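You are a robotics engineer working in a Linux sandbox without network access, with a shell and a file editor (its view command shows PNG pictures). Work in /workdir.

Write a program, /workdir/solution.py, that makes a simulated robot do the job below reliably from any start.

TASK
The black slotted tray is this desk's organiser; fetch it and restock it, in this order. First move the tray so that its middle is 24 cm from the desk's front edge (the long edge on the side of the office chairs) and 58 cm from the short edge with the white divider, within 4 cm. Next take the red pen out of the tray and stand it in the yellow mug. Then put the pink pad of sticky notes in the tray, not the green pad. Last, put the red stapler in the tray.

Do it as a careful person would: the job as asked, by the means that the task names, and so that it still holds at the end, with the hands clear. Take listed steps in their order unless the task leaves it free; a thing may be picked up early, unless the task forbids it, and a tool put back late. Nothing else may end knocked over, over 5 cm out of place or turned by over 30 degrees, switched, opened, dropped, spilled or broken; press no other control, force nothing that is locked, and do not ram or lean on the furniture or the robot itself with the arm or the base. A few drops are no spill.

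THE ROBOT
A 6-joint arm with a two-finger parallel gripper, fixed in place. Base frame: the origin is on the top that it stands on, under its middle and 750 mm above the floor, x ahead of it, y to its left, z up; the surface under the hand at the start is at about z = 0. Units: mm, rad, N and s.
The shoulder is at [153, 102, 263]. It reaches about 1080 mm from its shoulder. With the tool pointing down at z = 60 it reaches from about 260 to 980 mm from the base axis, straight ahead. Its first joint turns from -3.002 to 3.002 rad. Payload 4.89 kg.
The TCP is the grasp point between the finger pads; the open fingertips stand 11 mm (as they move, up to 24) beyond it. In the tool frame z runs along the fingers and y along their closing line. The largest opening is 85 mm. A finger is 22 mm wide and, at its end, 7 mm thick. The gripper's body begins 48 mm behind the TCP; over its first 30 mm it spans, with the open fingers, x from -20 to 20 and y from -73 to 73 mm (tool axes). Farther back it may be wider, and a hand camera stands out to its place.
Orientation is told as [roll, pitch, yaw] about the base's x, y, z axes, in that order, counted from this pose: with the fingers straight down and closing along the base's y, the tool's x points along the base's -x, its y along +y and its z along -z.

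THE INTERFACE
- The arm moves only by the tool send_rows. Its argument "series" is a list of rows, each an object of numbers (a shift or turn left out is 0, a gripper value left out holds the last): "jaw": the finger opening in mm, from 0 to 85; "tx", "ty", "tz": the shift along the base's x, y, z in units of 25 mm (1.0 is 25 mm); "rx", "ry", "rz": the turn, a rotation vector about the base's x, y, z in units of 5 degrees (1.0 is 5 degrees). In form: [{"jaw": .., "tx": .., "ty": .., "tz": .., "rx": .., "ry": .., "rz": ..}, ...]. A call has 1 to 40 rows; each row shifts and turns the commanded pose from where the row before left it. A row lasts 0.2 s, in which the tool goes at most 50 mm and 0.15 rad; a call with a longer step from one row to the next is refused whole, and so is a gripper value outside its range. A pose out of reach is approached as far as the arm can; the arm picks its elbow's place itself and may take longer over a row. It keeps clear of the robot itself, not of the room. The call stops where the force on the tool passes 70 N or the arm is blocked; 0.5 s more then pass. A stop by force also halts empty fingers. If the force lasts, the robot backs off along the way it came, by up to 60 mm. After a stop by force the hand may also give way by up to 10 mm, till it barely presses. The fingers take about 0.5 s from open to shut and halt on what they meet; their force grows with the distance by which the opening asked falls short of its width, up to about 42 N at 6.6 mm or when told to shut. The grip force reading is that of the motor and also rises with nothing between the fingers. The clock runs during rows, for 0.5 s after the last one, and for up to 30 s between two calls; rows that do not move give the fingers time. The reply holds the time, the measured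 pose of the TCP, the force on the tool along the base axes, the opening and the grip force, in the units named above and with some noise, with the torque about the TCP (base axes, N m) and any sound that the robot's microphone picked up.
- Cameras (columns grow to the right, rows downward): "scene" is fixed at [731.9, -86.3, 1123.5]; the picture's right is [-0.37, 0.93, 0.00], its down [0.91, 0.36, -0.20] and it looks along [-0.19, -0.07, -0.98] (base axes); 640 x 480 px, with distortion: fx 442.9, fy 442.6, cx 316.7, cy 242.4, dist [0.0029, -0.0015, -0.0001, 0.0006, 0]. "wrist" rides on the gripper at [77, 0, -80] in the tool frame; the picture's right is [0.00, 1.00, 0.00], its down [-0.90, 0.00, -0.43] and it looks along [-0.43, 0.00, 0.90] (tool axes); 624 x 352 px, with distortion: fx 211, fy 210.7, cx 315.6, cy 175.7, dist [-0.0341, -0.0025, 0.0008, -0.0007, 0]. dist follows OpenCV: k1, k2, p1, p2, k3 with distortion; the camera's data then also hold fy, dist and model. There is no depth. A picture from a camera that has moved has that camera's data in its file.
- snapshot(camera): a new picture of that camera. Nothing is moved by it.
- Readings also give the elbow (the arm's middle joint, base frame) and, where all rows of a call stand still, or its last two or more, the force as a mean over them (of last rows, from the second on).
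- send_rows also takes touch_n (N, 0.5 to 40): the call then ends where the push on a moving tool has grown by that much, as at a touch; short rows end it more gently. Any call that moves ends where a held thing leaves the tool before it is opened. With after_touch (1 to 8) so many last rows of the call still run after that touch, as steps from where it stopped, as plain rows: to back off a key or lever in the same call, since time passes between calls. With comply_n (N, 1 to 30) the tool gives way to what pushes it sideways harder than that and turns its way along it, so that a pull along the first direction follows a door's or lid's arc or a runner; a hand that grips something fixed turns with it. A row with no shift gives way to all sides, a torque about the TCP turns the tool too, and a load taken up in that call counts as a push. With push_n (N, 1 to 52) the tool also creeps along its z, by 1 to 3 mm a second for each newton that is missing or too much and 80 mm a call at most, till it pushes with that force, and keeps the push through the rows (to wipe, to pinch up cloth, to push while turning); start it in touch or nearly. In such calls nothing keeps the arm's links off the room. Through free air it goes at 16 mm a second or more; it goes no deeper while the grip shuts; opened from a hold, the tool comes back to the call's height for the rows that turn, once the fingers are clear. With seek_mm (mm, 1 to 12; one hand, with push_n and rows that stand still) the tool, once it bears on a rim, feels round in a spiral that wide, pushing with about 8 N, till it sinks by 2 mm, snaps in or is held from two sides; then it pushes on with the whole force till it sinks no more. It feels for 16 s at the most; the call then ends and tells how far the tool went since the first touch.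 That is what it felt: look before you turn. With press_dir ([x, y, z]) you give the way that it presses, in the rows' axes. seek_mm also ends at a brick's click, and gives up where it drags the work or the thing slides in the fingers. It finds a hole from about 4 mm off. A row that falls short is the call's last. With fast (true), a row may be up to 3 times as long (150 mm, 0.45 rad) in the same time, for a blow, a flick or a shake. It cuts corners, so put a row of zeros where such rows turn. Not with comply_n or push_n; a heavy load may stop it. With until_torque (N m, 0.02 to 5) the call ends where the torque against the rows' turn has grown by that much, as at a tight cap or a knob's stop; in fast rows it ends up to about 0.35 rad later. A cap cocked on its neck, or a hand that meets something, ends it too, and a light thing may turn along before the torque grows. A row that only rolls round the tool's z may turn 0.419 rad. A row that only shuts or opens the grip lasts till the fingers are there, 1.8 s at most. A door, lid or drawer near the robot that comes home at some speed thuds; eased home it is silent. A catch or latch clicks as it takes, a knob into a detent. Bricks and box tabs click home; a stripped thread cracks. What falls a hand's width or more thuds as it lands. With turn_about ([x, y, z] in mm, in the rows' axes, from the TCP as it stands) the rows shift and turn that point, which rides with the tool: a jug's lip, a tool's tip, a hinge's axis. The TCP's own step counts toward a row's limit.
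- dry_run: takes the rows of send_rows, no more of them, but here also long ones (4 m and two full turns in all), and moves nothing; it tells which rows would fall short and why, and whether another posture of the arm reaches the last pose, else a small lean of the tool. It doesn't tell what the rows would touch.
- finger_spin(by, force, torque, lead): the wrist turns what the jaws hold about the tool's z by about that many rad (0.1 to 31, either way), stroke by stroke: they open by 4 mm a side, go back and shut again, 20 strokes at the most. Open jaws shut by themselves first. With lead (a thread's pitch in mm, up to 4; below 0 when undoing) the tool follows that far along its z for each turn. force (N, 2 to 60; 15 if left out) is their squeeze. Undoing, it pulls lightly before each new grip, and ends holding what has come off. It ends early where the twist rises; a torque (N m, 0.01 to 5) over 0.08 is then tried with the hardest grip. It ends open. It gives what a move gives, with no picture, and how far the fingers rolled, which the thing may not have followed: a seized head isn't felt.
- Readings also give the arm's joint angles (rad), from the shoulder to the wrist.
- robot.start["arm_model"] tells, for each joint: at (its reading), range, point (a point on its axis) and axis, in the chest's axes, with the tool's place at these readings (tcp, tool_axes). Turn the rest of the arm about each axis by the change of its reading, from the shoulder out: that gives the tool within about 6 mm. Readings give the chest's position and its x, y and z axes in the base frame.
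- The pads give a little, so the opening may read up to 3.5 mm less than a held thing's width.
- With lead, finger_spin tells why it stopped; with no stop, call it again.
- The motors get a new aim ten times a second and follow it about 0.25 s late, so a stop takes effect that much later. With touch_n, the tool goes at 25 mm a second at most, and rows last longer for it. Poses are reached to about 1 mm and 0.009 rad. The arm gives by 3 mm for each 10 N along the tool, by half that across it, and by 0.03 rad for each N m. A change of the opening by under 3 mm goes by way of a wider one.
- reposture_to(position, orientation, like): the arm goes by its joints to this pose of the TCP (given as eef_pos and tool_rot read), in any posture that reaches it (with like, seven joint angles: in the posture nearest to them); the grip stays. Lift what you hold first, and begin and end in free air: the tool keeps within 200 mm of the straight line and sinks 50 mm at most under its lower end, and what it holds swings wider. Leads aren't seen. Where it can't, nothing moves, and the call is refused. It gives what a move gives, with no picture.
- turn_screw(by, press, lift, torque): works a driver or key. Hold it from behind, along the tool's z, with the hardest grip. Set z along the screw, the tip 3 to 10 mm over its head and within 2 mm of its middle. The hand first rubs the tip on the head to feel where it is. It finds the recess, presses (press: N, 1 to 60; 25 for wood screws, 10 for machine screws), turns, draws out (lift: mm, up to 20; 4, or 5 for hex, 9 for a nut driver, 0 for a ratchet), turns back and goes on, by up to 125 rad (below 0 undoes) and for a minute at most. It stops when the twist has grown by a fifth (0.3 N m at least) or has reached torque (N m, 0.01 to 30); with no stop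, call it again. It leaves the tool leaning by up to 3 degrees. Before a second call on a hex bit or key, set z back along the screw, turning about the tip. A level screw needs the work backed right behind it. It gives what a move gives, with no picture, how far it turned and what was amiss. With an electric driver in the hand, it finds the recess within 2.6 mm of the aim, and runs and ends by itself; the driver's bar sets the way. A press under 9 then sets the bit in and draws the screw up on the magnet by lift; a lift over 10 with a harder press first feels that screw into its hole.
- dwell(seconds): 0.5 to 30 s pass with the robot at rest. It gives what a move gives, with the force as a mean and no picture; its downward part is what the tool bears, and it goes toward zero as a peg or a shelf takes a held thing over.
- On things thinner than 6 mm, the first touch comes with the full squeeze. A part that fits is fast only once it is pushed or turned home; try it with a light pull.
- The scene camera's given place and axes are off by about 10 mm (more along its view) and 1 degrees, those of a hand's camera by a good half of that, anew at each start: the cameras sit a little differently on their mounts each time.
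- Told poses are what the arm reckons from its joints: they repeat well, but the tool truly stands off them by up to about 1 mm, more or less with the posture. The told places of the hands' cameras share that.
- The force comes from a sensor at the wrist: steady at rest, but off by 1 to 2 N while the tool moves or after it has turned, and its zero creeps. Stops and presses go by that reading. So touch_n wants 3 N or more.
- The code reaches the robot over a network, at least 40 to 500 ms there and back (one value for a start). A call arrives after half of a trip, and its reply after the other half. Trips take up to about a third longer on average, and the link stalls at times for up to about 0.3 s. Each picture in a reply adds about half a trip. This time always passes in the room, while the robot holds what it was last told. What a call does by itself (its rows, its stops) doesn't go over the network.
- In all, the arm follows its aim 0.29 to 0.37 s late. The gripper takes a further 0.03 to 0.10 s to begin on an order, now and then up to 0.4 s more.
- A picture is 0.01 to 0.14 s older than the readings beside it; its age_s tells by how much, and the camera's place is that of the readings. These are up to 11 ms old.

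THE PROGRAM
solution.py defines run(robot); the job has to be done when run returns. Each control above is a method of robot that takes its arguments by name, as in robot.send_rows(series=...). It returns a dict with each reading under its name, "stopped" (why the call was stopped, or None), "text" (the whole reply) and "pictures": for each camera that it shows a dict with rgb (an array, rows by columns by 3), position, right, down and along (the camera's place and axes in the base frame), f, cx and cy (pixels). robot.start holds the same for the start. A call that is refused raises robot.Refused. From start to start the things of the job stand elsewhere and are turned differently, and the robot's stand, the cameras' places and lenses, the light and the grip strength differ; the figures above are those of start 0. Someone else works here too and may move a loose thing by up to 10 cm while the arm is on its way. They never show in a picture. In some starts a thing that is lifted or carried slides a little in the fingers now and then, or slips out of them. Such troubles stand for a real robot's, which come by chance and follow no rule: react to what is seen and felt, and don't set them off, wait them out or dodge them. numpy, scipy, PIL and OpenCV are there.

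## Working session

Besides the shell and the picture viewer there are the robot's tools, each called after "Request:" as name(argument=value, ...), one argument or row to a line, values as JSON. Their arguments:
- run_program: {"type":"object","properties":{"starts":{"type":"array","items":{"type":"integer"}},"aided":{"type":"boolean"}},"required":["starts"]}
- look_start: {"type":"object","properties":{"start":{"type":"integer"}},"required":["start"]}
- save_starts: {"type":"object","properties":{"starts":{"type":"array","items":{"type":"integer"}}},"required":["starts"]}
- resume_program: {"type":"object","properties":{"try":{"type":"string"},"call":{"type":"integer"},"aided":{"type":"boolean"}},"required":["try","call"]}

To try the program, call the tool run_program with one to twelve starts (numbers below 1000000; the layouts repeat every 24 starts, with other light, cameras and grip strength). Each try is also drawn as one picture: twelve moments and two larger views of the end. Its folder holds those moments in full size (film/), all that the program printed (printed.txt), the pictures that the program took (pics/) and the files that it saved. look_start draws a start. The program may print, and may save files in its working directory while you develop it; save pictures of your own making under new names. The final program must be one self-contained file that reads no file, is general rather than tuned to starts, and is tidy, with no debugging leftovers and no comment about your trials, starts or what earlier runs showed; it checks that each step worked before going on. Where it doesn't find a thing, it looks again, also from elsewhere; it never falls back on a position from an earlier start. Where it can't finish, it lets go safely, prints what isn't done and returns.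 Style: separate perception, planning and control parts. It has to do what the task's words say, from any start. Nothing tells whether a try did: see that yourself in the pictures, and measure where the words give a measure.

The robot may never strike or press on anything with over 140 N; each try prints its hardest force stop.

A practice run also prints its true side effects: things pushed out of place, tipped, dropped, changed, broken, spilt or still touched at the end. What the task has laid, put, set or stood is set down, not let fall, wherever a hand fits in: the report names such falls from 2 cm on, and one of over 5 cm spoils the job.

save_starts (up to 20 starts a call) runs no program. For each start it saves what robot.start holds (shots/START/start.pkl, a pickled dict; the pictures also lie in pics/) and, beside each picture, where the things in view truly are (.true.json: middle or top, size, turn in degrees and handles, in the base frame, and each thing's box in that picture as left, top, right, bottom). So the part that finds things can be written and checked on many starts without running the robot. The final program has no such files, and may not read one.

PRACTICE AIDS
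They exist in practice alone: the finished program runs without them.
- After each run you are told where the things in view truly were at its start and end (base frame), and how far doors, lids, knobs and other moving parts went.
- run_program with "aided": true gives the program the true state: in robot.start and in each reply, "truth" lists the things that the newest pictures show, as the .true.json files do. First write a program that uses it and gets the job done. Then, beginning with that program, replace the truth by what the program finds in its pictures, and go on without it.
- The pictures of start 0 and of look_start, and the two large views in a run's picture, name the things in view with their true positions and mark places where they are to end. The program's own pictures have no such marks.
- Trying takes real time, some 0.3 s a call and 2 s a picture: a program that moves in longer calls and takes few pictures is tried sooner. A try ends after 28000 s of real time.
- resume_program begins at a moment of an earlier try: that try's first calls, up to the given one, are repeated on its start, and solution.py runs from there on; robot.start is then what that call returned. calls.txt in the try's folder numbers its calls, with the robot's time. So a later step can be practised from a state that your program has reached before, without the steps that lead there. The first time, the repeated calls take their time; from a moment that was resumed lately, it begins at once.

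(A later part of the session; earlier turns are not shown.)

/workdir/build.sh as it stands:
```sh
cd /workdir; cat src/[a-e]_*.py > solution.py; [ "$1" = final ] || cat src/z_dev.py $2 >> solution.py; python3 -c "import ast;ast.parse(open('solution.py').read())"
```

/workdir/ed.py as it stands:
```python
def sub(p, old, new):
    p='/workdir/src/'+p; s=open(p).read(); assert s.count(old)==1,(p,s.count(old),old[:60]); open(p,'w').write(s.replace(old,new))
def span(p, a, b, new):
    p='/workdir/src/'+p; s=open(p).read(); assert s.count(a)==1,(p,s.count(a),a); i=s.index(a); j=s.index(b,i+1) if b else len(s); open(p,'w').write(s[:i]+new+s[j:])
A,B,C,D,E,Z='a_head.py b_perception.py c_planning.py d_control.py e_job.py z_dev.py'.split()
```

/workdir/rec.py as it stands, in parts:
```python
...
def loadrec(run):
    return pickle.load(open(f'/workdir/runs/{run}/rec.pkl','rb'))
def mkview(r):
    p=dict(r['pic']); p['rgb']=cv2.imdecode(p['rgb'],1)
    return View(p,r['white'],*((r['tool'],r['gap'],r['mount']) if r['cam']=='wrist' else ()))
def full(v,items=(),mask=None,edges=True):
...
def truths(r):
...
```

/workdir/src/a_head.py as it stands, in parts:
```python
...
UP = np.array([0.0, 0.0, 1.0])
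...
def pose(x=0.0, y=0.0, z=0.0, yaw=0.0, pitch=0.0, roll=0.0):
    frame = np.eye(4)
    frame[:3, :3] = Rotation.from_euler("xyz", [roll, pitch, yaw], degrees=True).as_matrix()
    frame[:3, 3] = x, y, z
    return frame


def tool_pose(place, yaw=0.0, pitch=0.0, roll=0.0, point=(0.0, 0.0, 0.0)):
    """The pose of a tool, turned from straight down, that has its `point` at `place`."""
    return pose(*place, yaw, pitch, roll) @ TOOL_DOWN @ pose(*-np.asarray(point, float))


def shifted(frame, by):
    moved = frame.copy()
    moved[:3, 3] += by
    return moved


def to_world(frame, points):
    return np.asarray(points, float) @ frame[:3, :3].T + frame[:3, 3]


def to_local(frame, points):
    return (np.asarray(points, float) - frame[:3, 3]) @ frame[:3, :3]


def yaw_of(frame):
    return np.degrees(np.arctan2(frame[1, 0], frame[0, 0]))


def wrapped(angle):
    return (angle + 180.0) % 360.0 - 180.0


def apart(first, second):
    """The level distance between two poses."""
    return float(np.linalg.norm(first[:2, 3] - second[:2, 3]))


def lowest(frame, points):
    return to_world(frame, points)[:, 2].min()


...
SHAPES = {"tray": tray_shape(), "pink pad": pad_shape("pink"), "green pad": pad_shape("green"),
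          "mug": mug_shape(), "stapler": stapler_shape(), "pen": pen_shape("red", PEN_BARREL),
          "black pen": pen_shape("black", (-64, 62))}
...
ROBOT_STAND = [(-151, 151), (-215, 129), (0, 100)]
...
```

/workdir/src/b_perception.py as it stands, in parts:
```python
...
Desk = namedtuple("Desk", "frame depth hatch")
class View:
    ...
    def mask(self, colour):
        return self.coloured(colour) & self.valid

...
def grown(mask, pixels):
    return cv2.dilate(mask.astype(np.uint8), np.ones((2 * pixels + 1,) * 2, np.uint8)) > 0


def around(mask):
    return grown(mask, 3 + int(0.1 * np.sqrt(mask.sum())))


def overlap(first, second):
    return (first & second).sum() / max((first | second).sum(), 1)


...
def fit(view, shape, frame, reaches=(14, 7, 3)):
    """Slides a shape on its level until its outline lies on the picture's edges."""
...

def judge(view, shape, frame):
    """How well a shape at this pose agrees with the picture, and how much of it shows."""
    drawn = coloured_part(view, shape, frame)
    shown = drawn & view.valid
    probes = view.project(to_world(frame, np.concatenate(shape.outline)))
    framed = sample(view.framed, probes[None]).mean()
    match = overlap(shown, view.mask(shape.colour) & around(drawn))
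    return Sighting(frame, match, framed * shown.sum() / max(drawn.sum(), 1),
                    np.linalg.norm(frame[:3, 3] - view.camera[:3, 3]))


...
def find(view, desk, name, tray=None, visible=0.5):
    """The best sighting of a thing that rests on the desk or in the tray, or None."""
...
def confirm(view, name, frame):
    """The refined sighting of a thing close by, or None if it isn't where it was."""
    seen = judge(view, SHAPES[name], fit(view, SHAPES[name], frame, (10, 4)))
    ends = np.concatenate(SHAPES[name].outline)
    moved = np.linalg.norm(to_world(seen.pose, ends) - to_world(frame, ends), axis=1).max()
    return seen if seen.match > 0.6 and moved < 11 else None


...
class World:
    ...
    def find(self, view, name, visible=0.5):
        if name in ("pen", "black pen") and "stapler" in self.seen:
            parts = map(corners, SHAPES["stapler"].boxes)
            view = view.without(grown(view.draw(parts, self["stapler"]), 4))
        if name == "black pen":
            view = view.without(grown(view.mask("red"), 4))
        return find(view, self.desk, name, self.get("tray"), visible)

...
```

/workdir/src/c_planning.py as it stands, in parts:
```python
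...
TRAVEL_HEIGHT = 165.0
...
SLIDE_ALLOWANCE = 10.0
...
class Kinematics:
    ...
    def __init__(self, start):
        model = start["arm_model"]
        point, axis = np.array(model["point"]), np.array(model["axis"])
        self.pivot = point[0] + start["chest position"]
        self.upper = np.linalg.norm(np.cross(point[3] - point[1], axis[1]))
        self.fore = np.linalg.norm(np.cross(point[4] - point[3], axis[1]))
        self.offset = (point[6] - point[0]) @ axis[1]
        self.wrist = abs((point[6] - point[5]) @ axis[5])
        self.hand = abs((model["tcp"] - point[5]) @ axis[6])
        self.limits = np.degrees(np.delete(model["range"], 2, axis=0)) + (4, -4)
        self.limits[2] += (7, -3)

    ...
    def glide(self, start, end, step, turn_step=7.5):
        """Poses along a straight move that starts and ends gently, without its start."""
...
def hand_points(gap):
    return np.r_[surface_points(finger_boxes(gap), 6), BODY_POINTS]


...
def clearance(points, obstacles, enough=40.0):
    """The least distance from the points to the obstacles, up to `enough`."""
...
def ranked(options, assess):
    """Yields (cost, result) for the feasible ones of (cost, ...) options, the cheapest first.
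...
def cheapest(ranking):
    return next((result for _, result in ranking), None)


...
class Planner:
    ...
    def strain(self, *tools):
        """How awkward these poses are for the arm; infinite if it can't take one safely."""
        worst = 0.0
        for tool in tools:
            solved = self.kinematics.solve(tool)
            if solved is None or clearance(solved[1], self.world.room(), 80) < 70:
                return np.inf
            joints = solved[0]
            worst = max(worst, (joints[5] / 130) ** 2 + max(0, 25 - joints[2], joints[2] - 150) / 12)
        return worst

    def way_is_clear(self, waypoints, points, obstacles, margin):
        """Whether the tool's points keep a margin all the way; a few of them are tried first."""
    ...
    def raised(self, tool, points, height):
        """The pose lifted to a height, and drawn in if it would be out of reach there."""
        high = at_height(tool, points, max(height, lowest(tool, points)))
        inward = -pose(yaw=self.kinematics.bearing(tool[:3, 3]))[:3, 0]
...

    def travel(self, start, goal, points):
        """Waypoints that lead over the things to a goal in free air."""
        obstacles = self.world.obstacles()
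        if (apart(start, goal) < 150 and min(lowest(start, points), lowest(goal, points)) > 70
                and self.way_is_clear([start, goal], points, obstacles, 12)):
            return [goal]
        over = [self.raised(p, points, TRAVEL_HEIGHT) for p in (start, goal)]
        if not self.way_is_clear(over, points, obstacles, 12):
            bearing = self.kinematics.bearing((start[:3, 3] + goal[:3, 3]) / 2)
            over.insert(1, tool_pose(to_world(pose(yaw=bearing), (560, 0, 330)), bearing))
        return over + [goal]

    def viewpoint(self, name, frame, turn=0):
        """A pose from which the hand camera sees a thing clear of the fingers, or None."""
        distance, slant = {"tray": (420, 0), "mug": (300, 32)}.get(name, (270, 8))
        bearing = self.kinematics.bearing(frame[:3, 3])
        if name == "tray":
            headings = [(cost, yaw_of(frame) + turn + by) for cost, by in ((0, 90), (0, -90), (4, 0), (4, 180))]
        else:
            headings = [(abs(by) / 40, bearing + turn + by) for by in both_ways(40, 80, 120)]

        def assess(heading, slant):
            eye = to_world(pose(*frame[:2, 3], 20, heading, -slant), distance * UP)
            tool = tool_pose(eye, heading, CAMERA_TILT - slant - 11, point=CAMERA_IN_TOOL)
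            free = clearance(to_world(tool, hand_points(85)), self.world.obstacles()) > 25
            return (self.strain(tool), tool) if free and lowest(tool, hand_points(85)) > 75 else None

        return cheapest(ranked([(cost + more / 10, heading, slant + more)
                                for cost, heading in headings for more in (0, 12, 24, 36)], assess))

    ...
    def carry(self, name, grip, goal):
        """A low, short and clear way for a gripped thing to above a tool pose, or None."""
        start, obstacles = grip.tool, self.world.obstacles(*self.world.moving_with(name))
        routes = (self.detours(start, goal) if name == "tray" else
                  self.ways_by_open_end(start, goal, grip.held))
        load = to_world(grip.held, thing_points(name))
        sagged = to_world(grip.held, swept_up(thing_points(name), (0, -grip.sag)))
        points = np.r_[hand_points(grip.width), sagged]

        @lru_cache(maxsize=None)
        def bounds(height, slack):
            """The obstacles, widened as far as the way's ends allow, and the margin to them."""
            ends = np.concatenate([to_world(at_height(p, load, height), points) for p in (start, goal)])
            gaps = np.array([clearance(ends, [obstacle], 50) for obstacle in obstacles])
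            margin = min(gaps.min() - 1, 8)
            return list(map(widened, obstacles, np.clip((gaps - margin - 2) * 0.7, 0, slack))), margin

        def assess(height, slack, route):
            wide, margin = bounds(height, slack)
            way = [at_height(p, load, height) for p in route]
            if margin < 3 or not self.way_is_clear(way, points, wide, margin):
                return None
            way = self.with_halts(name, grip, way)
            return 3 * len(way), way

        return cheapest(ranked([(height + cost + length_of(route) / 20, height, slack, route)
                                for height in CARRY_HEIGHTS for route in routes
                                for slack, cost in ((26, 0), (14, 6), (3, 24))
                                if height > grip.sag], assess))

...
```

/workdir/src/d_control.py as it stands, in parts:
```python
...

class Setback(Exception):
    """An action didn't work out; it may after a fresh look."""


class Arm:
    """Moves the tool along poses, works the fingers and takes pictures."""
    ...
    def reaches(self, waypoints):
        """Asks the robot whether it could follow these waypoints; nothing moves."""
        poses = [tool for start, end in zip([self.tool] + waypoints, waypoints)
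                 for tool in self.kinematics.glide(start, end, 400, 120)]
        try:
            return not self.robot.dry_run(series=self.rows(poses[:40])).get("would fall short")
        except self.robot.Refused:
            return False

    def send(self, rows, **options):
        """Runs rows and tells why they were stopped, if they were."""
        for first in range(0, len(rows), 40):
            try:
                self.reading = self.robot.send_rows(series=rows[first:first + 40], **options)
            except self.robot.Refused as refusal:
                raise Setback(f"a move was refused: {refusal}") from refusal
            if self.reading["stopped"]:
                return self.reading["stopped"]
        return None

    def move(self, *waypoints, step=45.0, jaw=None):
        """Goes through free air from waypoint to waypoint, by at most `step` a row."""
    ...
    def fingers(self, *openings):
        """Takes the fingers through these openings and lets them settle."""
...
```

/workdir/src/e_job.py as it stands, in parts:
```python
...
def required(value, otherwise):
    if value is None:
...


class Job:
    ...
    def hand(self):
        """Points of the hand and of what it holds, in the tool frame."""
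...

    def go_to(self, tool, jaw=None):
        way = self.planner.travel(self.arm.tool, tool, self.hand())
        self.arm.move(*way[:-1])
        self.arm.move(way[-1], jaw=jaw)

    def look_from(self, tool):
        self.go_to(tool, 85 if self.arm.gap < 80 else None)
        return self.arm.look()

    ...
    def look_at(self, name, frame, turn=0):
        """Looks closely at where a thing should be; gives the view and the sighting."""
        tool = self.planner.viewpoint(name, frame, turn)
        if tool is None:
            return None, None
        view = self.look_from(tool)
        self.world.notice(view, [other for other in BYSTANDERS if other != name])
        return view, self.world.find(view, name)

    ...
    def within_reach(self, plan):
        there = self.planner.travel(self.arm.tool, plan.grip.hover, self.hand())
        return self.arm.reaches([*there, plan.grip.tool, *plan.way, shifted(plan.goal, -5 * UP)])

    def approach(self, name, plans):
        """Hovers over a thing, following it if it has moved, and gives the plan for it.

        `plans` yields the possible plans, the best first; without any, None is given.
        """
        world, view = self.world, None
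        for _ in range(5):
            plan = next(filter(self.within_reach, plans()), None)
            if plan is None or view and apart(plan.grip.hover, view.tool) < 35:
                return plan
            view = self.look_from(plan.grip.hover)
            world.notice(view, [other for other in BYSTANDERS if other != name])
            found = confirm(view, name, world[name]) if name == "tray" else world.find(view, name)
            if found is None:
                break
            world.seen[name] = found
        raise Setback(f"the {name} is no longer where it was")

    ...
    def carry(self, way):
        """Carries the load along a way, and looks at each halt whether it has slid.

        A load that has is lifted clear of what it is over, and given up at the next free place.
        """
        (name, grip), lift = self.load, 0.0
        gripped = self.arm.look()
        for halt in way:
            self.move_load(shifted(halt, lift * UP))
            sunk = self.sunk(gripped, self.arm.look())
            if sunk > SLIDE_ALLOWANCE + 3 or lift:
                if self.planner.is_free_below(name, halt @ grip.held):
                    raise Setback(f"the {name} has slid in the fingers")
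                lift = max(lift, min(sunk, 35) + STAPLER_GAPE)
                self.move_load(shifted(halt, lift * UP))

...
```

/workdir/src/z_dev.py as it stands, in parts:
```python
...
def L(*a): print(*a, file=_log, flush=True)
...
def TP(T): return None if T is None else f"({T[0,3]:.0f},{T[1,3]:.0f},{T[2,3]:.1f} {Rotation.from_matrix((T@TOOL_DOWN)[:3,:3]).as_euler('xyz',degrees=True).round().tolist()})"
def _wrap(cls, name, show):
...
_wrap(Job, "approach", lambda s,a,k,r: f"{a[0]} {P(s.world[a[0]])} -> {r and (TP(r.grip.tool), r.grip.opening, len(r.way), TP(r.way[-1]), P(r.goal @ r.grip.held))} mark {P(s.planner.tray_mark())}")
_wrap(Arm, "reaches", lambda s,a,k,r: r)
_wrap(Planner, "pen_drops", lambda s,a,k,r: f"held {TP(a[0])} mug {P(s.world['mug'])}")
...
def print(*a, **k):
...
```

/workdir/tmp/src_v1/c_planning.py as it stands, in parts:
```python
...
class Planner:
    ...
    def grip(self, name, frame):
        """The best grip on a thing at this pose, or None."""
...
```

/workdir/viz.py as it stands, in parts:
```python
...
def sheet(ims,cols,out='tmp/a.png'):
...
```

```bash
cd /workdir && cat > tmp/e.py <<'EOF'
exec(open('/workdir/ed.py').read())
span(C,"    def travel(self","    def viewpoint",'''    def travels(self, start, goal, points):
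        """Yields ways that lead over the things to a goal in free air, the shortest first."""
        def far_out(place):
            bearing = self.kinematics.bearing(place)
            return tool_pose(to_world(pose(yaw=bearing), (560, 0, 330)), bearing)

        obstacles = self.world.obstacles()
        if (apart(start, goal) < 150 and min(lowest(start, points), lowest(goal, points)) > 70
                and self.way_is_clear([start, goal], points, obstacles, 12)):
            yield [goal]
        first, last = (self.raised(tool, points, TRAVEL_HEIGHT) for tool in (start, goal))
        for vias in ([], [far_out((start[:3, 3] + goal[:3, 3]) / 2)]):
            if self.way_is_clear([first, *vias, last], points, obstacles, 12):
                yield [first, *vias, last, goal]
        yield [first, far_out(start[:3, 3]), far_out(goal[:3, 3]), last, goal]

''')
sub(C,'''    def viewpoint(self, name, frame, turn=0):
        """A pose from which the hand camera sees a thing clear of the fingers, or None."""''','''    def viewpoints(self, name, frame, turn=0):
        """The best few poses from which the hand camera sees a thing clear of the fingers."""''')
sub(C,'''        return cheapest(ranked([(cost + more / 10, heading, slant + more)
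                                for cost, heading in headings for more in (0, 12, 24, 36)], assess))''','''        options = [(cost + more / 10, heading, slant + more)
                   for cost, heading in headings for more in (0, 12, 24, 36)]
        return [tool for _, tool in itertools.islice(ranked(options, assess), 4)]''')
sub(C,"max(0, 25 - joints[2], joints[2] - 150) / 12","max(0, 25 - joints[2], 2 * (joints[2] - 146)) / 12")
sub(C,"self.limits[2] += (7, -3)","self.limits[2] += (7, -4)")
sub(C,'''        points = np.r_[hand_points(grip.width), sagged]
''','''        points = np.r_[hand_points(grip.width), sagged]
        if clearance(to_world(start, load), [(np.eye(4), ROBOT_STAND)]) == 0:
            return None
''')
sub(D,'''        poses = [tool for start, end in zip([self.tool] + waypoints, waypoints)
                 for tool in self.kinematics.glide(start, end, 400, 120)]
        try:''','''        for step in (80, 160, 400):
            poses = [tool for start, end in zip([self.tool] + waypoints, waypoints)
                     for tool in self.kinematics.glide(start, end, step, step / 3)]
            if len(poses) <= MOST_ROWS:
                break
        try:''')
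sub(D,"poses[:40]","poses[:MOST_ROWS]")
sub(D,"range(0, len(rows), 40)","range(0, len(rows), MOST_ROWS)")
sub(D,"first + 40]","first + MOST_ROWS]")
sub(D,"class Setback(","MOST_ROWS = 40\n\n\nclass Setback(")
span(E,"    def go_to(self","    def look_from",'''    def way_to(self, tool):
        """A way through free air that the robot says it can follow, or None."""
        ways = self.planner.travels(self.arm.tool, tool, self.hand())
        return next(filter(self.arm.reaches, ways), None)

    def go_to(self, tool, jaw=None):
        way = required(self.way_to(tool), "the arm finds no way there")
        self.arm.move(*way[:-1])
        self.arm.move(way[-1], jaw=jaw)

''')
sub(E,"tool = self.planner.viewpoint(name, frame, turn)","tool = next(filter(self.way_to, self.planner.viewpoints(name, frame, turn)), None)")
span(E,"        there = self.planner.travel(","    def approach",'''        there = self.way_to(plan.grip.hover)
        return there and self.arm.reaches([*there, plan.grip.tool, *plan.way,
                                           shifted(plan.goal, -5 * UP)])

''')
sub(E,"sunk > SLIDE_ALLOWANCE + 3 or lift","sunk > 0.8 * SLIDE_ALLOWANCE or lift")
sub(Z,'''_wrap(Arm, "reaches", lambda s,a,k,r: r)''','''_reaches = Arm.reaches
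def reaches(s, w):
    r = _reaches(s, w)
    if not r: L("reaches False", [TP(x) for x in w])
    return r
Arm.reaches = reaches''')
EOF
python3 tmp/e.py; sh build.sh; grep -h -B2 "no longer" runs/018_start10/log.txt | grep -E "snap|confirm" | cut -c1-40 | paste - - ; grep -h "confirm tray" runs/018_*/log.txt | cut -c14-30 | sort | tr '\n' ';'; cat > tmp/t.py <<'E'
exec(open('/workdir/rec.py').read())
import re
R=loadrec('018_start10'); L=open('runs/018_start10/log.txt').read().split('no longer')[0]; k=int(re.findall(r'snap (\d+)',L)[-1])
sheet([full(mkview(R[i]),[('tray',R[k]['seen']['tray'])]) for i in (k,[j for j in range(k) if 'look_at:tray' in R[j]['by']][-1])],2)
E
python3 tmp/t.py
```

```text
snap 114 w approach:tray<g:approach 	confirm tray m=0.41 d=1.1
snap 122 w approach:tray<g:approach 	confirm tray m=0.43 d=0.8
snap 126 w approach:tray<g:approach 	confirm tray m=0.38 d=1.3
snap 130 w approach:tray<g:approach 	confirm tray m=0.40 d=1.1
snap 134 w approach:tray<g:approach 	confirm tray m=0.42 d=1.0
snap 141 w approach:tray<g:approach 	confirm tray m=0.39 d=1.2
m=0.38 d=1.3;m=0.39 d=1.2;m=0.40 d=1.1;m=0.41 d=1.1;m=0.42 d=1.0;m=0.43 d=0.8;m=0.62 d=1.7;m=0.66 d=2.7;m=0.69 d=0.8;m=0.69 d=2.7;m=0.72 d=1.5;m=0.72 d=2.0;m=0.73 d=1.5;m=0.73 d=1.8;m=0.75 d=2.0;m=0.75 d=2.3;m=0.76 d=1.1;m=0.78 d=1.2;m=0.80 d=2.4;m=0.81 d=3.0;m=0.84 d=0.8;m=0.86 d=0.3;m=0.87 d=0.9;m=0.87 d=1.5;m=0.88 d=2.8;m=0.89 d=0.7;m=0.90 d=0.8;m=0.90 d=2.5;m=0.91 d=2.1;m=0.97 d=1.0;
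```

View /workdir/tmp/a.png

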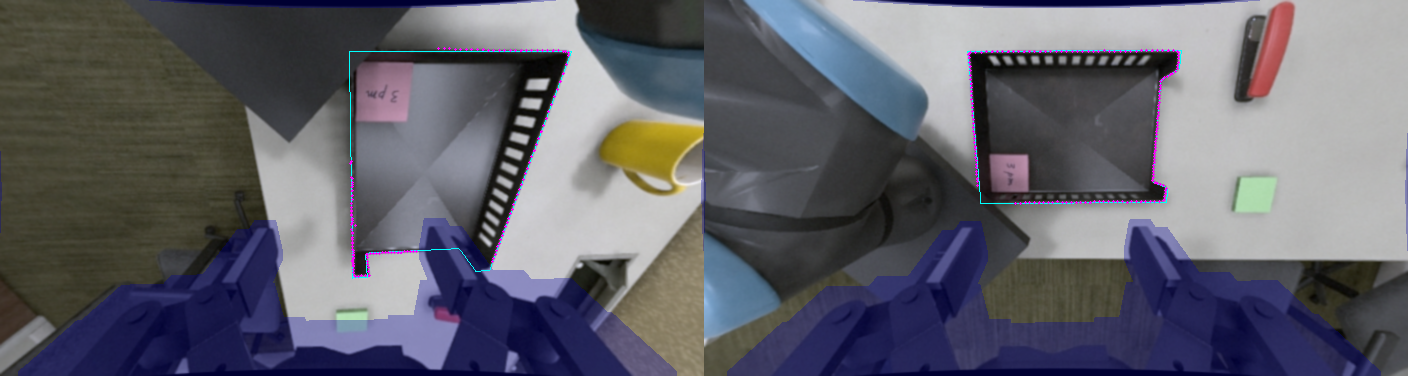

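```bash
cd /workdir && cat > tmp/e.py <<'EOF'
exec(open('/workdir/ed.py').read())
sub(B,'''    match = overlap(shown, view.mask(shape.colour) & around(drawn))
''','''    match = overlap(shown, view.mask(shape.colour) & around(drawn))
    if shape is SHAPES["tray"]:
        match = 0.3 * match + 0.7 * dark_border_share(view, drawn)
''')
sub(B,'''def judge(view, shape, frame):''','''def dark_border_share(view, drawn):
    """How much of a silhouette's border is darker inside than outside; glare within is no matter."""
    border = drawn & grown(~drawn, 1) & ~grown(~view.valid, 3)
    inside = ndimage.minimum_filter(np.where(drawn, view.light, 1.0), 7)
    outside = ndimage.maximum_filter(np.where(drawn, 0.0, view.light), 9)
    return (border & (inside < 0.55 * outside - 0.05)).sum() / max(border.sum(), 1)


def judge(view, shape, frame):''')
EOF
python3 tmp/e.py; sh build.sh; cat > tmp/t.py <<'E'
exec(open('/workdir/rec.py').read())
import collections
S=collections.defaultdict(list); rng=np.random.default_rng(0)
for run in sorted(glob.glob('runs/01[58]_*')):
  R=loadrec(run[5:])
  for i,r in enumerate(R):
    T=truths(r); by=' '.join(r['by'][:2])
    if r['cam']!='wrist' or 'tray' not in T: continue
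    if 'approach:tray' in by or 'take:tray' in by:
        v=mkview(r); k='hover' if 'approach' in by else 'take'
        S[k].append(judge(v,SHAPES['tray'],fit(v,SHAPES['tray'],r['seen']['tray'],(10,4))).match)
        for _ in range(4):
            a=rng.uniform(0,360); f=r['seen']['tray']@pose(yaw=a)@pose(rng.uniform(25,100))@pose(yaw=-a)
            if confirm(v,'tray',f): S[k+' missed move, sideways'].append(abs(to_local(r['seen']['tray'],f[:3,3])[1])/100)
    elif 'look_at:tray' in by or i in(2,3,4,5):
        r['mount']=R[-1]['mount']; v=mkview(r); s=find(v,Desk(*R[-1]['desk']),'tray',None,.85 if i<6 else .75)
        ok=s and apart(s.pose,T['tray'])<8 and abs(wrapped(yaw_of(s.pose)-yaw_of(T['tray'])))<3
        S[('over' if i<6 else 'locate')+(' ok' if ok else ' BAD' if s else ' none')].append(s.match if s else 0)
for k in sorted(S):
    x=sorted(int(100*a) for a in S[k]); print(k,len(x),x if len(x)<22 else (x[:10],x[len(x)//2],x[-3:]))
E
python3 tmp/t.py
```

```text
hover 24 ([59, 59, 60, 60, 61, 61, 62, 63, 64, 65], 70, [89, 94, 94])
locate BAD 1 [79]
locate ok 80 ([77, 77, 78, 78, 78, 78, 78, 78, 79, 79], 94, [98, 98, 98])
over none 41 ([0, 0, 0, 0, 0, 0, 0, 0, 0, 0], 0, [0, 0, 0])
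over ok 23 ([60, 60, 80, 81, 81, 81, 82, 82, 84, 85], 86, [91, 93, 96])
take 18 [32, 34, 38, 45, 46, 49, 52, 65, 66, 66, 70, 71, 73, 74, 78, 79, 81, 82]
```

```bash
cd /workdir && cat > tmp/e.py <<'EOF'
exec(open('/workdir/ed.py').read())
sub(B,"match = 0.3 * match + 0.7 * dark_border_share(view, drawn)","match = np.dot((0.15, 0.85), sorted((match, dark_border_share(view, drawn))))")
sub(B,'''    border = drawn & grown(~drawn, 1) & ~grown(~view.valid, 3)
    inside = ndimage.minimum_filter(np.where(drawn, view.light, 1.0), 7)
    outside = ndimage.maximum_filter(np.where(drawn, 0.0, view.light), 9)
''','''    reach = 2 + int(np.sqrt(drawn.sum()) / 50)
    border = drawn & grown(~drawn, 1) & ~grown(~view.valid, reach)
    inside = ndimage.minimum_filter(np.where(drawn, view.light, 1.0), 2 * reach + 1)
    outside = ndimage.maximum_filter(np.where(drawn, 0.0, view.light), 2 * reach + 1)
''')
sub(B,"inside < 0.55 * outside - 0.05","inside < 0.6 * outside - 0.03")
sub(B,"seen.match > 0.6 and moved < 11","seen.match > 0.5 and moved < 11")
EOF
python3 tmp/e.py; sh build.sh; sed -i "s/^        S\[('over'/        if s and not ok: print(run,i,P(s.pose),P(T['tray']))\n        S[('over'/" tmp/t.py; python3 tmp/t.py
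```

```text
runs/015_start10 3 (761,-144 y-144) (755,-178 y-45)
runs/015_start10 4 (792,-175 y-142) (755,-178 y-45)
runs/015_start17 4 (753,-240 y-135) (701,-232 y-45)
runs/015_start3 46 (244,-255 y146) (242,-252 y-34)
runs/015_start3 47 (241,-253 y146) (242,-252 y-34)
runs/015_start3 57 (241,-253 y146) (242,-252 y-34)
runs/015_start3 60 (241,-253 y146) (242,-252 y-34)
runs/015_start3 63 (241,-253 y146) (242,-252 y-34)
runs/015_start3 67 (241,-253 y146) (242,-252 y-34)
runs/015_start3 70 (241,-253 y146) (242,-252 y-34)
runs/015_start3 73 (241,-253 y146) (242,-252 y-34)
runs/015_start3 76 (241,-253 y146) (242,-252 y-34)
runs/015_start3 79 (241,-253 y146) (242,-252 y-34)
runs/018_start10 3 (763,-134 y39) (755,-178 y-45)
runs/018_start16 3 (714,-188 y-135) (716,-217 y-45)
runs/018_start7 3 (731,-189 y-36) (726,-207 y-45)
hover 24 ([71, 73, 77, 77, 78, 78, 80, 80, 81, 81], 82, [97, 98, 98])
hover missed move, sideways 11 [0, 3, 3, 6, 6, 7, 8, 31, 34, 41, 47]
locate BAD 10 [84, 84, 85, 85, 85, 85, 85, 85, 86, 87]
locate ok 71 ([81, 83, 83, 83, 86, 89, 89, 89, 91, 91], 97, [99, 99, 99])
over BAD 6 [67, 68, 74, 80, 82, 83]
over none 35 ([0, 0, 0, 0, 0, 0, 0, 0, 0, 0], 0, [0, 0, 0])
over ok 23 ([71, 72, 86, 90, 91, 92, 93, 93, 93, 93], 94, [98, 98, 99])
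take 18 [82, 86, 88, 89, 89, 90, 90, 90, 93, 95, 96, 97, 97, 98, 98, 98, 99, 99]
take missed move, sideways 62 ([1, 1, 2, 3, 3, 7, 8, 8, 11, 13], 33, [79, 80, 83])
```

```bash
cd /workdir && cat > tmp/e.py <<'EOF'
exec(open('/workdir/ed.py').read())
sub(B,"match = np.dot((0.15, 0.85), sorted((match, dark_border_share(view, drawn))))","match = 0.35 * match + 0.65 * dark_border_share(view, drawn)")
sub(B,"seen.match > 0.5 and moved < 11","seen.match > 0.58 and moved < 11")
sub(B,"reach = 2 + int(np.sqrt(drawn.sum()) / 50)","reach = 1 + int(np.sqrt(drawn.sum()) / 45)")
sub(B,"    return (border & (inside","    border &= outside > 0.4\n    return (border & (inside")
EOF
python3 tmp/e.py; sh build.sh; sed -i "s/^        if s and not ok.*/        if s and not ok: print(run,i,P(s.pose),P(T['tray']))\n        if s and i>6: S['margin'].append(judge(v,SHAPES['tray'],fit(v,SHAPES['tray'],T['tray'])).match-judge(v,SHAPES['tray'],fit(v,SHAPES['tray'],T['tray']@pose(yaw=180))).match)/" tmp/t.py; python3 tmp/t.py; cp tmp/t.py traytest.py
```

```text
runs/015_start10 3 (769,-135 y30) (755,-178 y-45)
runs/018_start10 3 (763,-134 y39) (755,-178 y-45)
runs/018_start16 3 (714,-188 y-135) (716,-217 y-45)
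runs/018_start7 3 (731,-189 y-36) (726,-207 y-45)
hover 24 ([77, 77, 78, 78, 78, 78, 80, 81, 86, 87], 89, [94, 95, 96])
hover missed move, sideways 5 [0, 6, 6, 7, 41]
locate ok 81 ([88, 91, 92, 92, 92, 92, 92, 92, 92, 92], 94, [97, 98, 98])
margin 81 ([2, 2, 2, 2, 2, 2, 2, 2, 2, 2], 8, [11, 11, 14])
over BAD 4 [67, 75, 77, 85]
over none 37 ([0, 0, 0, 0, 0, 0, 0, 0, 0, 0], 0, [0, 0, 0])
over ok 23 ([77, 77, 78, 82, 82, 83, 85, 88, 88, 88], 93, [97, 97, 98])
take 18 [83, 83, 85, 85, 88, 91, 92, 92, 93, 93, 95, 95, 95, 96, 96, 96, 98, 98]
take missed move, sideways 9 [1, 1, 2, 3, 22, 26, 35, 37, 42]
```

```bash
cd /workdir && sed -i 's/seen.match > 0.58 and/seen.match > 0.6 and/' src/b_perception.py && sh build.sh; grep -h "confirm p" runs/018_*/log.txt | cut -c9-40 | sort | tr '\n' ';'
```

```text
pen m=0.00 d=0.0;pen m=0.72 d=0.3;pen m=0.76 d=2.7;pen m=0.77 d=0.7;pen m=0.85 d=1.7;pen m=0.88 d=0.4;pen m=0.88 d=0.7;pen m=0.88 d=0.9;pen m=0.89 d=0.3;pen m=0.89 d=0.6;pen m=0.90 d=0.3;pen m=0.90 d=0.5;pen m=0.90 d=1.1;pen m=0.90 d=1.2;pen m=0.91 d=0.6;pen m=0.91 d=1.1;pen m=0.91 d=1.1;pen m=0.91 d=1.3;pen m=0.92 d=0.7;pink pad m=0.89 d=0.2;pink pad m=0.95 d=0.3;pink pad m=0.95 d=0.6;pink pad m=0.96 d=0.3;pink pad m=0.96 d=0.4;pink pad m=0.96 d=0.6;pink pad m=0.96 d=0.7;pink pad m=0.96 d=1.6;pink pad m=0.97 d=0.2;pink pad m=0.97 d=0.3;pink pad m=0.97 d=1.4;
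```

Request:
run_program(
  starts=[10,12,19,20,21,22,23,25,28,35],
  aided=true,
)

```text
start 10: the program ran to its end; ended at 730 s after 449 calls; force stops 0; side effects: none; picture: runs/019_start10/film.png
truly, at the start (base frame, mm): letter tray middle [755.0, -178.0, 33.0], turned 45.0 degrees; spare desk top [548.0, -258.0, 0.0], turned -45.0 degrees; pen middle [755.0, -178.0, 9.0], turned -45.0 degrees; mug middle [566.0, 139.0, 48.0], turned -24.0 degrees; sticky notes middle [639.0, -370.0, 5.0], turned -125.0 degrees; letter tray top [755.0, -178.0, 4.0], turned 45.0 degrees; stapler middle [837.0, -493.0, 16.0], turned -123.0 degrees
truly, at the end (base frame, mm): letter tray middle [376.0, -213.0, 33.0], turned 46.0 degrees; spare desk top [548.0, -258.0, 0.0], turned -45.0 degrees; pen middle [532.0, 164.0, 76.0], turned -49.0 degrees; mug middle [566.0, 139.0, 48.0], turned -24.0 degrees; sticky notes middle [326.0, -164.0, 9.0], turned -134.0 degrees; letter tray top [376.0, -213.0, 4.0], turned 46.0 degrees; stapler middle [433.0, -269.0, 20.0], turned -134.0 degrees; stapler arm middle [432.0, -270.0, 45.0], turned to -0.0 degrees (shut 0.0, open 9.0); sticky notes middle [536.0, -496.0, 5.0], turned -45.0 degrees
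truly, parts that move: stapler arm turns from 0 (shut) to 9 (open) degrees: -0 at the start, -0 to 0.6 on the way, -0 at the end; cable flap turns from 0 (shut) to 88 (open) degrees: 37 at the start, 37 to 37 on the way, 37 at the end
move tray to its place: tray has slid in fingers.
stand red pen in mug: (stopped in row 18: held thing left tool).
stand red pen in mug: pen has slid in fingers.
put pink pad in tray: (stopped in row 12: held thing left tool).
put pink pad in tray: fingers met something on their way round pink pad.
put stapler in tray: stapler has slid in fingers.
The job is done.

start 12: the program ran to its end; ended at 488 s after 332 calls; force stops 0; side effects: none; picture: runs/019_start12/film.png
truly, at the start (base frame, mm): letter tray middle [645.0, -249.0, 33.0], turned 45.0 degrees; spare desk top [513.0, -293.0, 0.0], turned -45.0 degrees; pen middle [645.0, -249.0, 9.0], turned -45.0 degrees; mug middle [349.0, 144.0, 48.0], turned 98.0 degrees; sticky notes middle [747.0, -513.0, 5.0], turned 177.0 degrees; letter tray top [645.0, -249.0, 4.0], turned 45.0 degrees; stapler middle [581.0, -588.0, 16.0], turned -114.0 degrees; sticky notes middle [426.0, -567.0, 5.0], turned -45.0 degrees; stapler arm middle [581.0, -589.0, 41.0], turned to -0.0 degrees (shut 0.0, open 9.0)
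truly, at the end (base frame, mm): letter tray middle [349.0, -249.0, 33.0], turned 57.0 degrees; spare desk top [513.0, -293.0, 0.0], turned -45.0 degrees; pen middle [335.0, 146.0, 75.0], turned -48.0 degrees; mug middle [349.0, 144.0, 48.0], turned 98.0 degrees; sticky notes middle [291.0, -211.0, 9.0], turned 147.0 degrees; letter tray top [349.0, -249.0, 4.0], turned 57.0 degrees; stapler middle [415.0, -294.0, 20.0], turned -123.0 degrees; stapler arm middle [414.0, -295.0, 45.0], turned to -0.0 degrees (shut 0.0, open 9.0); sticky notes middle [426.0, -567.0, 5.0], turned -45.0 degrees
truly, parts that move: stapler arm turns from 0 (shut) to 9 (open) degrees: -0 at the start, -0 to 2 on the way, -0 at the end; cable flap turns from 0 (shut) to 88 (open) degrees: 37 at the start, 37 to 37 on the way, 37 at the end
put stapler in tray: stapler has slid in fingers.
put stapler in tray: stapler has slid in fingers.
put stapler in tray: stapler has slid in fingers.
The job is done.

start 19: the program ran to its end; ended at 373 s after 235 calls; force stops 0; side effects: none; picture: runs/019_start19/film.png
truly, at the start (base frame, mm): letter tray middle [617.0, -220.0, 33.0], turned 45.0 degrees; spare desk top [513.0, -293.0, 0.0], turned -45.0 degrees; pen middle [617.0, -220.0, 9.0], turned -45.0 degrees; mug middle [557.0, 104.0, 48.0], turned -25.0 degrees; sticky notes middle [277.0, -456.0, 5.0], turned 8.0 degrees; letter tray top [617.0, -220.0, 4.0], turned 45.0 degrees; stapler middle [772.0, -552.0, 16.0], turned 99.0 degrees
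truly, at the end (base frame, mm): letter tray middle [352.0, -252.0, 33.0], turned 57.0 degrees; spare desk top [513.0, -293.0, 0.0], turned -45.0 degrees; pen middle [523.0, 126.0, 75.0], turned -36.0 degrees; mug middle [557.0, 104.0, 48.0], turned -25.0 degrees; sticky notes middle [293.0, -214.0, 9.0], turned 57.0 degrees; letter tray top [352.0, -252.0, 4.0], turned 57.0 degrees; stapler middle [417.0, -299.0, 20.0], turned 57.0 degrees; stapler arm middle [418.0, -297.0, 45.0], turned to -0.0 degrees (shut 0.0, open 9.0); sticky notes middle [398.0, -539.0, 5.0], turned -45.0 degrees
truly, parts that move: stapler arm turns from 0 (shut) to 9 (open) degrees: -0 at the start, -0 to -0 on the way, -0 at the end; cable flap turns from 0 (shut) to 88 (open) degrees: 37 at the start, 37 to 37 on the way, 37 at the end
The job is done.

start 20: the program ran to its end; ended at 365 s after 220 calls; force stops 0; side effects: none; picture: runs/019_start20/film.png
truly, at the start (base frame, mm): letter tray middle [665.0, -198.0, 33.0], turned 45.0 degrees; spare desk top [548.0, -258.0, 0.0], turned -45.0 degrees; pen middle [665.0, -198.0, 9.0], turned -45.0 degrees; mug middle [303.0, 89.0, 48.0], turned 21.0 degrees; sticky notes middle [515.0, -605.0, 5.0], turned 118.0 degrees; letter tray top [665.0, -198.0, 4.0], turned 45.0 degrees; stapler middle [780.0, -534.0, 16.0], turned 87.0 degrees
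truly, at the end (base frame, mm): letter tray middle [377.0, -214.0, 33.0], turned 45.0 degrees; spare desk top [548.0, -258.0, 0.0], turned -45.0 degrees; pen middle [264.0, 86.0, 74.0], turned -4.0 degrees; mug middle [303.0, 89.0, 48.0], turned 21.0 degrees; sticky notes middle [329.0, -165.0, 9.0], turned 135.0 degrees; letter tray top [377.0, -214.0, 4.0], turned 45.0 degrees; stapler middle [434.0, -273.0, 20.0], turned 45.0 degrees; stapler arm middle [435.0, -272.0, 45.0], turned to -0.0 degrees (shut 0.0, open 9.0); sticky notes middle [446.0, -516.0, 5.0], turned -45.0 degrees
truly, parts that move: stapler arm turns from 0 (shut) to 9 (open) degrees: -0 at the start, -0 to -0 on the way, -0 at the end; cable flap turns from 0 (shut) to 88 (open) degrees: 37 at the start, 37 to 37 on the way, 37 at the end
The job is done.

start 21: the program ran to its end; ended at 476 s after 275 calls; force stops 0; side effects: none; picture: runs/019_start21/film.png
truly, at the start (base frame, mm): letter tray middle [753.0, -110.0, 33.0], turned 45.0 degrees; spare desk top [513.0, -223.0, 0.0], turned -45.0 degrees; pen middle [753.0, -110.0, 10.0], turned -45.0 degrees; mug middle [405.0, 65.0, 48.0], turned -114.0 degrees; sticky notes middle [836.0, -376.0, 5.0], turned -51.0 degrees; letter tray top [753.0, -110.0, 5.0], turned 45.0 degrees; stapler middle [677.0, -469.0, 16.0], turned -30.0 degrees
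truly, at the end (base frame, mm): letter tray middle [357.0, -170.0, 33.0], turned 72.0 degrees; spare desk top [513.0, -223.0, 0.0], turned -45.0 degrees; pen middle [393.0, 96.0, 76.0], turned -39.0 degrees; mug middle [405.0, 65.0, 48.0], turned -114.0 degrees; sticky notes middle [316.0, -168.0, 9.0], turned -17.0 degrees; letter tray top [357.0, -170.0, 4.0], turned 72.0 degrees; stapler middle [432.0, -203.0, 20.0], turned -107.0 degrees; stapler arm middle [431.0, -204.0, 45.0], turned to -0.0 degrees (shut 0.0, open 9.0); sticky notes middle [534.0, -428.0, 5.0], turned -45.0 degrees
truly, parts that move: stapler arm turns from 0 (shut) to 9 (open) degrees: -0 at the start, -0 to -0 on the way, -0 at the end; cable flap turns from 0 (shut) to 88 (open) degrees: 37 at the start, 37 to 37 on the way, 37 at the end
stand red pen in mug: pen slipped out of fingers.
The job is done.

start 22: the program ran to its end; ended at 328 s after 241 calls; force stops 0; side effects: none; picture: runs/019_start22/film.png
truly, at the start (base frame, mm): letter tray middle [725.0, -208.0, 33.0], turned 45.0 degrees; spare desk top [513.0, -293.0, 0.0], turned -45.0 degrees; pen middle [725.0, -208.0, 9.0], turned -45.0 degrees; mug middle [517.0, 144.0, 48.0], turned -112.0 degrees; sticky notes middle [572.0, -433.0, 5.0], turned -105.0 degrees; letter tray top [725.0, -208.0, 4.0], turned 45.0 degrees; stapler middle [666.0, -624.0, 16.0], turned -179.0 degrees
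truly, at the end (base frame, mm): letter tray middle [344.0, -255.0, 33.0], turned 57.0 degrees; spare desk top [513.0, -293.0, 0.0], turned -45.0 degrees; pen middle [504.0, 175.0, 76.0], turned -40.0 degrees; mug middle [517.0, 144.0, 48.0], turned -112.0 degrees; sticky notes middle [285.0, -219.0, 9.0], turned -123.0 degrees; letter tray top [344.0, -255.0, 4.0], turned 57.0 degrees; stapler middle [409.0, -301.0, 20.0], turned 57.0 degrees; stapler arm middle [410.0, -300.0, 45.0], turned to -0.0 degrees (shut 0.0, open 9.0); sticky notes middle [506.0, -526.0, 5.0], turned -45.0 degrees
truly, parts that move: stapler arm turns from 0 (shut) to 9 (open) degrees: -0 at the start, -0 to 2.1 on the way, -0 at the end; cable flap turns from 0 (shut) to 88 (open) degrees: 37 at the start, 37 to 37 on the way, 37 at the end
put stapler in tray: stapler has slid in fingers.
The job is done.

start 23: the program ran to its end; ended at 502 s after 304 calls; force stops 0; side effects: none; picture: runs/019_start23/film.png
truly, at the start (base frame, mm): letter tray middle [735.0, -198.0, 33.0], turned 45.0 degrees; spare desk top [548.0, -258.0, 0.0], turned -45.0 degrees; pen middle [735.0, -198.0, 9.0], turned -45.0 degrees; mug middle [485.0, 122.0, 48.0], turned -43.0 degrees; sticky notes middle [820.0, -503.0, 5.0], turned -126.0 degrees; letter tray top [735.0, -198.0, 4.0], turned 45.0 degrees; stapler middle [659.0, -700.0, 16.0], turned -22.0 degrees
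truly, at the end (base frame, mm): letter tray middle [374.0, -214.0, 33.0], turned 41.0 degrees; spare desk top [548.0, -258.0, 0.0], turned -45.0 degrees; pen middle [461.0, 156.0, 75.0], turned -70.0 degrees; mug middle [485.0, 122.0, 48.0], turned -43.0 degrees; sticky notes middle [330.0, -161.0, 9.0], turned -139.0 degrees; letter tray top [374.0, -214.0, 4.0], turned 41.0 degrees; stapler middle [428.0, -274.0, 20.0], turned -139.0 degrees; stapler arm middle [427.0, -275.0, 45.0], turned to -0.0 degrees (shut 0.0, open 9.0); sticky notes middle [516.0, -516.0, 5.0], turned -45.0 degrees
truly, parts that move: stapler arm turns from 0 (shut) to 9 (open) degrees: -0 at the start, -0 to 0.6 on the way, -0 at the end; cable flap turns from 0 (shut) to 88 (open) degrees: 37 at the start, 37 to 37 on the way, 37 at the end
put stapler in tray: stapler has slid in fingers.
put stapler in tray: stapler is not between fingers.
put stapler in tray: stapler is not between fingers.
The job is done.

start 25: the program ran to its end; ended at 439 s after 332 calls; force stops 0; side effects: none; picture: runs/019_start25/film.png
truly, at the start (base frame, mm): letter tray middle [692.0, -241.0, 33.0], turned 45.0 degrees; spare desk top [513.0, -293.0, 0.0], turned -45.0 degrees; pen middle [692.0, -241.0, 9.0], turned -45.0 degrees; mug middle [472.0, 143.0, 48.0], turned 62.0 degrees; sticky notes middle [569.0, -657.0, 5.0], turned -95.0 degrees; letter tray top [692.0, -241.0, 4.0], turned 45.0 degrees; stapler middle [625.0, -513.0, 16.0], turned -27.0 degrees
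truly, at the end (base frame, mm): letter tray middle [345.0, -250.0, 33.0], turned 61.0 degrees; spare desk top [513.0, -293.0, 0.0], turned -45.0 degrees; pen middle [457.0, 133.0, 65.0], turned -36.0 degrees; mug middle [472.0, 143.0, 48.0], turned 62.0 degrees; sticky notes middle [416.0, -380.0, 9.0], turned -32.0 degrees; letter tray top [345.0, -250.0, 4.0], turned 61.0 degrees; stapler middle [377.0, -267.0, 20.0], turned -120.0 degrees; stapler arm middle [376.0, -269.0, 45.0], turned to -0.0 degrees (shut 0.0, open 9.0); sticky notes middle [473.0, -559.0, 5.0], turned -45.0 degrees
truly, parts that move: stapler arm turns from 0 (shut) to 9 (open) degrees: -0 at the start, -0 to 0.2 on the way, -0 at the end; cable flap turns from 0 (shut) to 88 (open) degrees: 37 at the start, 37 to 37 on the way, 37 at the end
move tray to its place: tray has slid in fingers.
move tray to its place: tray has slid in fingers.
put pink pad in tray: pink pad slipped out of fingers.
The pink pad slipped into tray, where hand can't set it down anew.
put stapler in tray: stapler has slid in fingers.
The job is done.

start 28: the program ran to its end; ended at 296 s after 232 calls; force stops 0; side effects: none; picture: runs/019_start28/film.png
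truly, at the start (base frame, mm): letter tray middle [692.0, -296.0, 33.0], turned 45.0 degrees; spare desk top [513.0, -293.0, 0.0], turned -45.0 degrees; pen middle [692.0, -296.0, 9.0], turned -45.0 degrees; mug middle [433.0, 96.0, 48.0], turned 105.0 degrees; sticky notes middle [477.0, -462.0, 5.0], turned 3.0 degrees; letter tray top [692.0, -296.0, 4.0], turned 45.0 degrees; stapler middle [605.0, -551.0, 16.0], turned -81.0 degrees
truly, at the end (base frame, mm): letter tray middle [354.0, -251.0, 33.0], turned 25.0 degrees; spare desk top [513.0, -293.0, 0.0], turned -45.0 degrees; pen middle [421.0, 96.0, 75.0], turned -46.0 degrees; mug middle [433.0, 96.0, 48.0], turned 105.0 degrees; sticky notes middle [327.0, -189.0, 9.0], turned 25.0 degrees; letter tray top [354.0, -251.0, 4.0], turned 25.0 degrees; stapler middle [389.0, -324.0, 20.0], turned 25.0 degrees; stapler arm middle [391.0, -324.0, 45.0], turned to -0.0 degrees (shut 0.0, open 9.0); sticky notes middle [473.0, -614.0, 5.0], turned -45.0 degrees
truly, parts that move: stapler arm turns from 0 (shut) to 9 (open) degrees: -0 at the start, -0 to -0 on the way, -0 at the end; cable flap turns from 0 (shut) to 88 (open) degrees: 37 at the start, 37 to 37 on the way, 37 at the end
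put pink pad in tray: pink pad is not between fingers.
The job is done.

start 35: the program ran to its end; ended at 555 s after 393 calls; force stops 0; side effects: none; picture: runs/019_start35/film.png
truly, at the start (base frame, mm): letter tray middle [744.0, -119.0, 33.0], turned 45.0 degrees; spare desk top [513.0, -223.0, 0.0], turned -45.0 degrees; pen middle [744.0, -119.0, 10.0], turned -45.0 degrees; mug middle [476.0, 195.0, 48.0], turned -5.0 degrees; sticky notes middle [596.0, -264.0, 5.0], turned -14.0 degrees; letter tray top [744.0, -119.0, 5.0], turned 45.0 degrees; stapler middle [666.0, -581.0, 16.0], turned -108.0 degrees
truly, at the end (base frame, mm): letter tray middle [360.0, -180.0, 33.0], turned 69.0 degrees; spare desk top [513.0, -223.0, 0.0], turned -45.0 degrees; pen middle [442.0, 216.0, 75.0], turned -55.0 degrees; mug middle [476.0, 195.0, 48.0], turned -5.0 degrees; sticky notes middle [322.0, -166.0, 9.0], turned -21.0 degrees; letter tray top [360.0, -180.0, 4.0], turned 69.0 degrees; stapler middle [435.0, -209.0, 20.0], turned -110.0 degrees; stapler arm middle [434.0, -210.0, 45.0], turned to -0.0 degrees (shut 0.0, open 9.0); sticky notes middle [525.0, -437.0, 5.0], turned -45.0 degrees
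truly, parts that move: stapler arm turns from 0 (shut) to 9 (open) degrees: -0 at the start, -0 to -0 on the way, -0 at the end; cable flap turns from 0 (shut) to 88 (open) degrees: 37 at the start, 37 to 37 on the way, 37 at the end
stand red pen in mug: (stopped in row 6: held thing left tool).
stand red pen in mug: pen is not between fingers.
stand red pen in mug: pen has slid in fingers.
The job is done.
```

```bash
cd /workdir && ./ev 019
```

```text
019_start10 sunk:tray33/34 sunk:tray6/7 sunk:tray6/9 sunk:tray6/8 sunk:tray5/9 sunk:tray5/7 sunk:pen11/23 sunk:stap23/33
019_start12 sunk:tray6/8 sunk:stap28/31 sunk:stap33/33 sunk:stap30/33
019_start19 sunk:tray-4/17
019_start20
019_start21
019_start22 sunk:tray7/8 sunk:tray7/11 sunk:stap26/34
019_start23 sunk:stap28/32
019_start25 sunk:tray21/17 sunk:tray8/9 sunk:stap30/33
019_start28 MOVE:stickynotes85@182.6
019_start35 sunk:pen-1/11 sunk:pen21/35 sunk:pen-1/6
```

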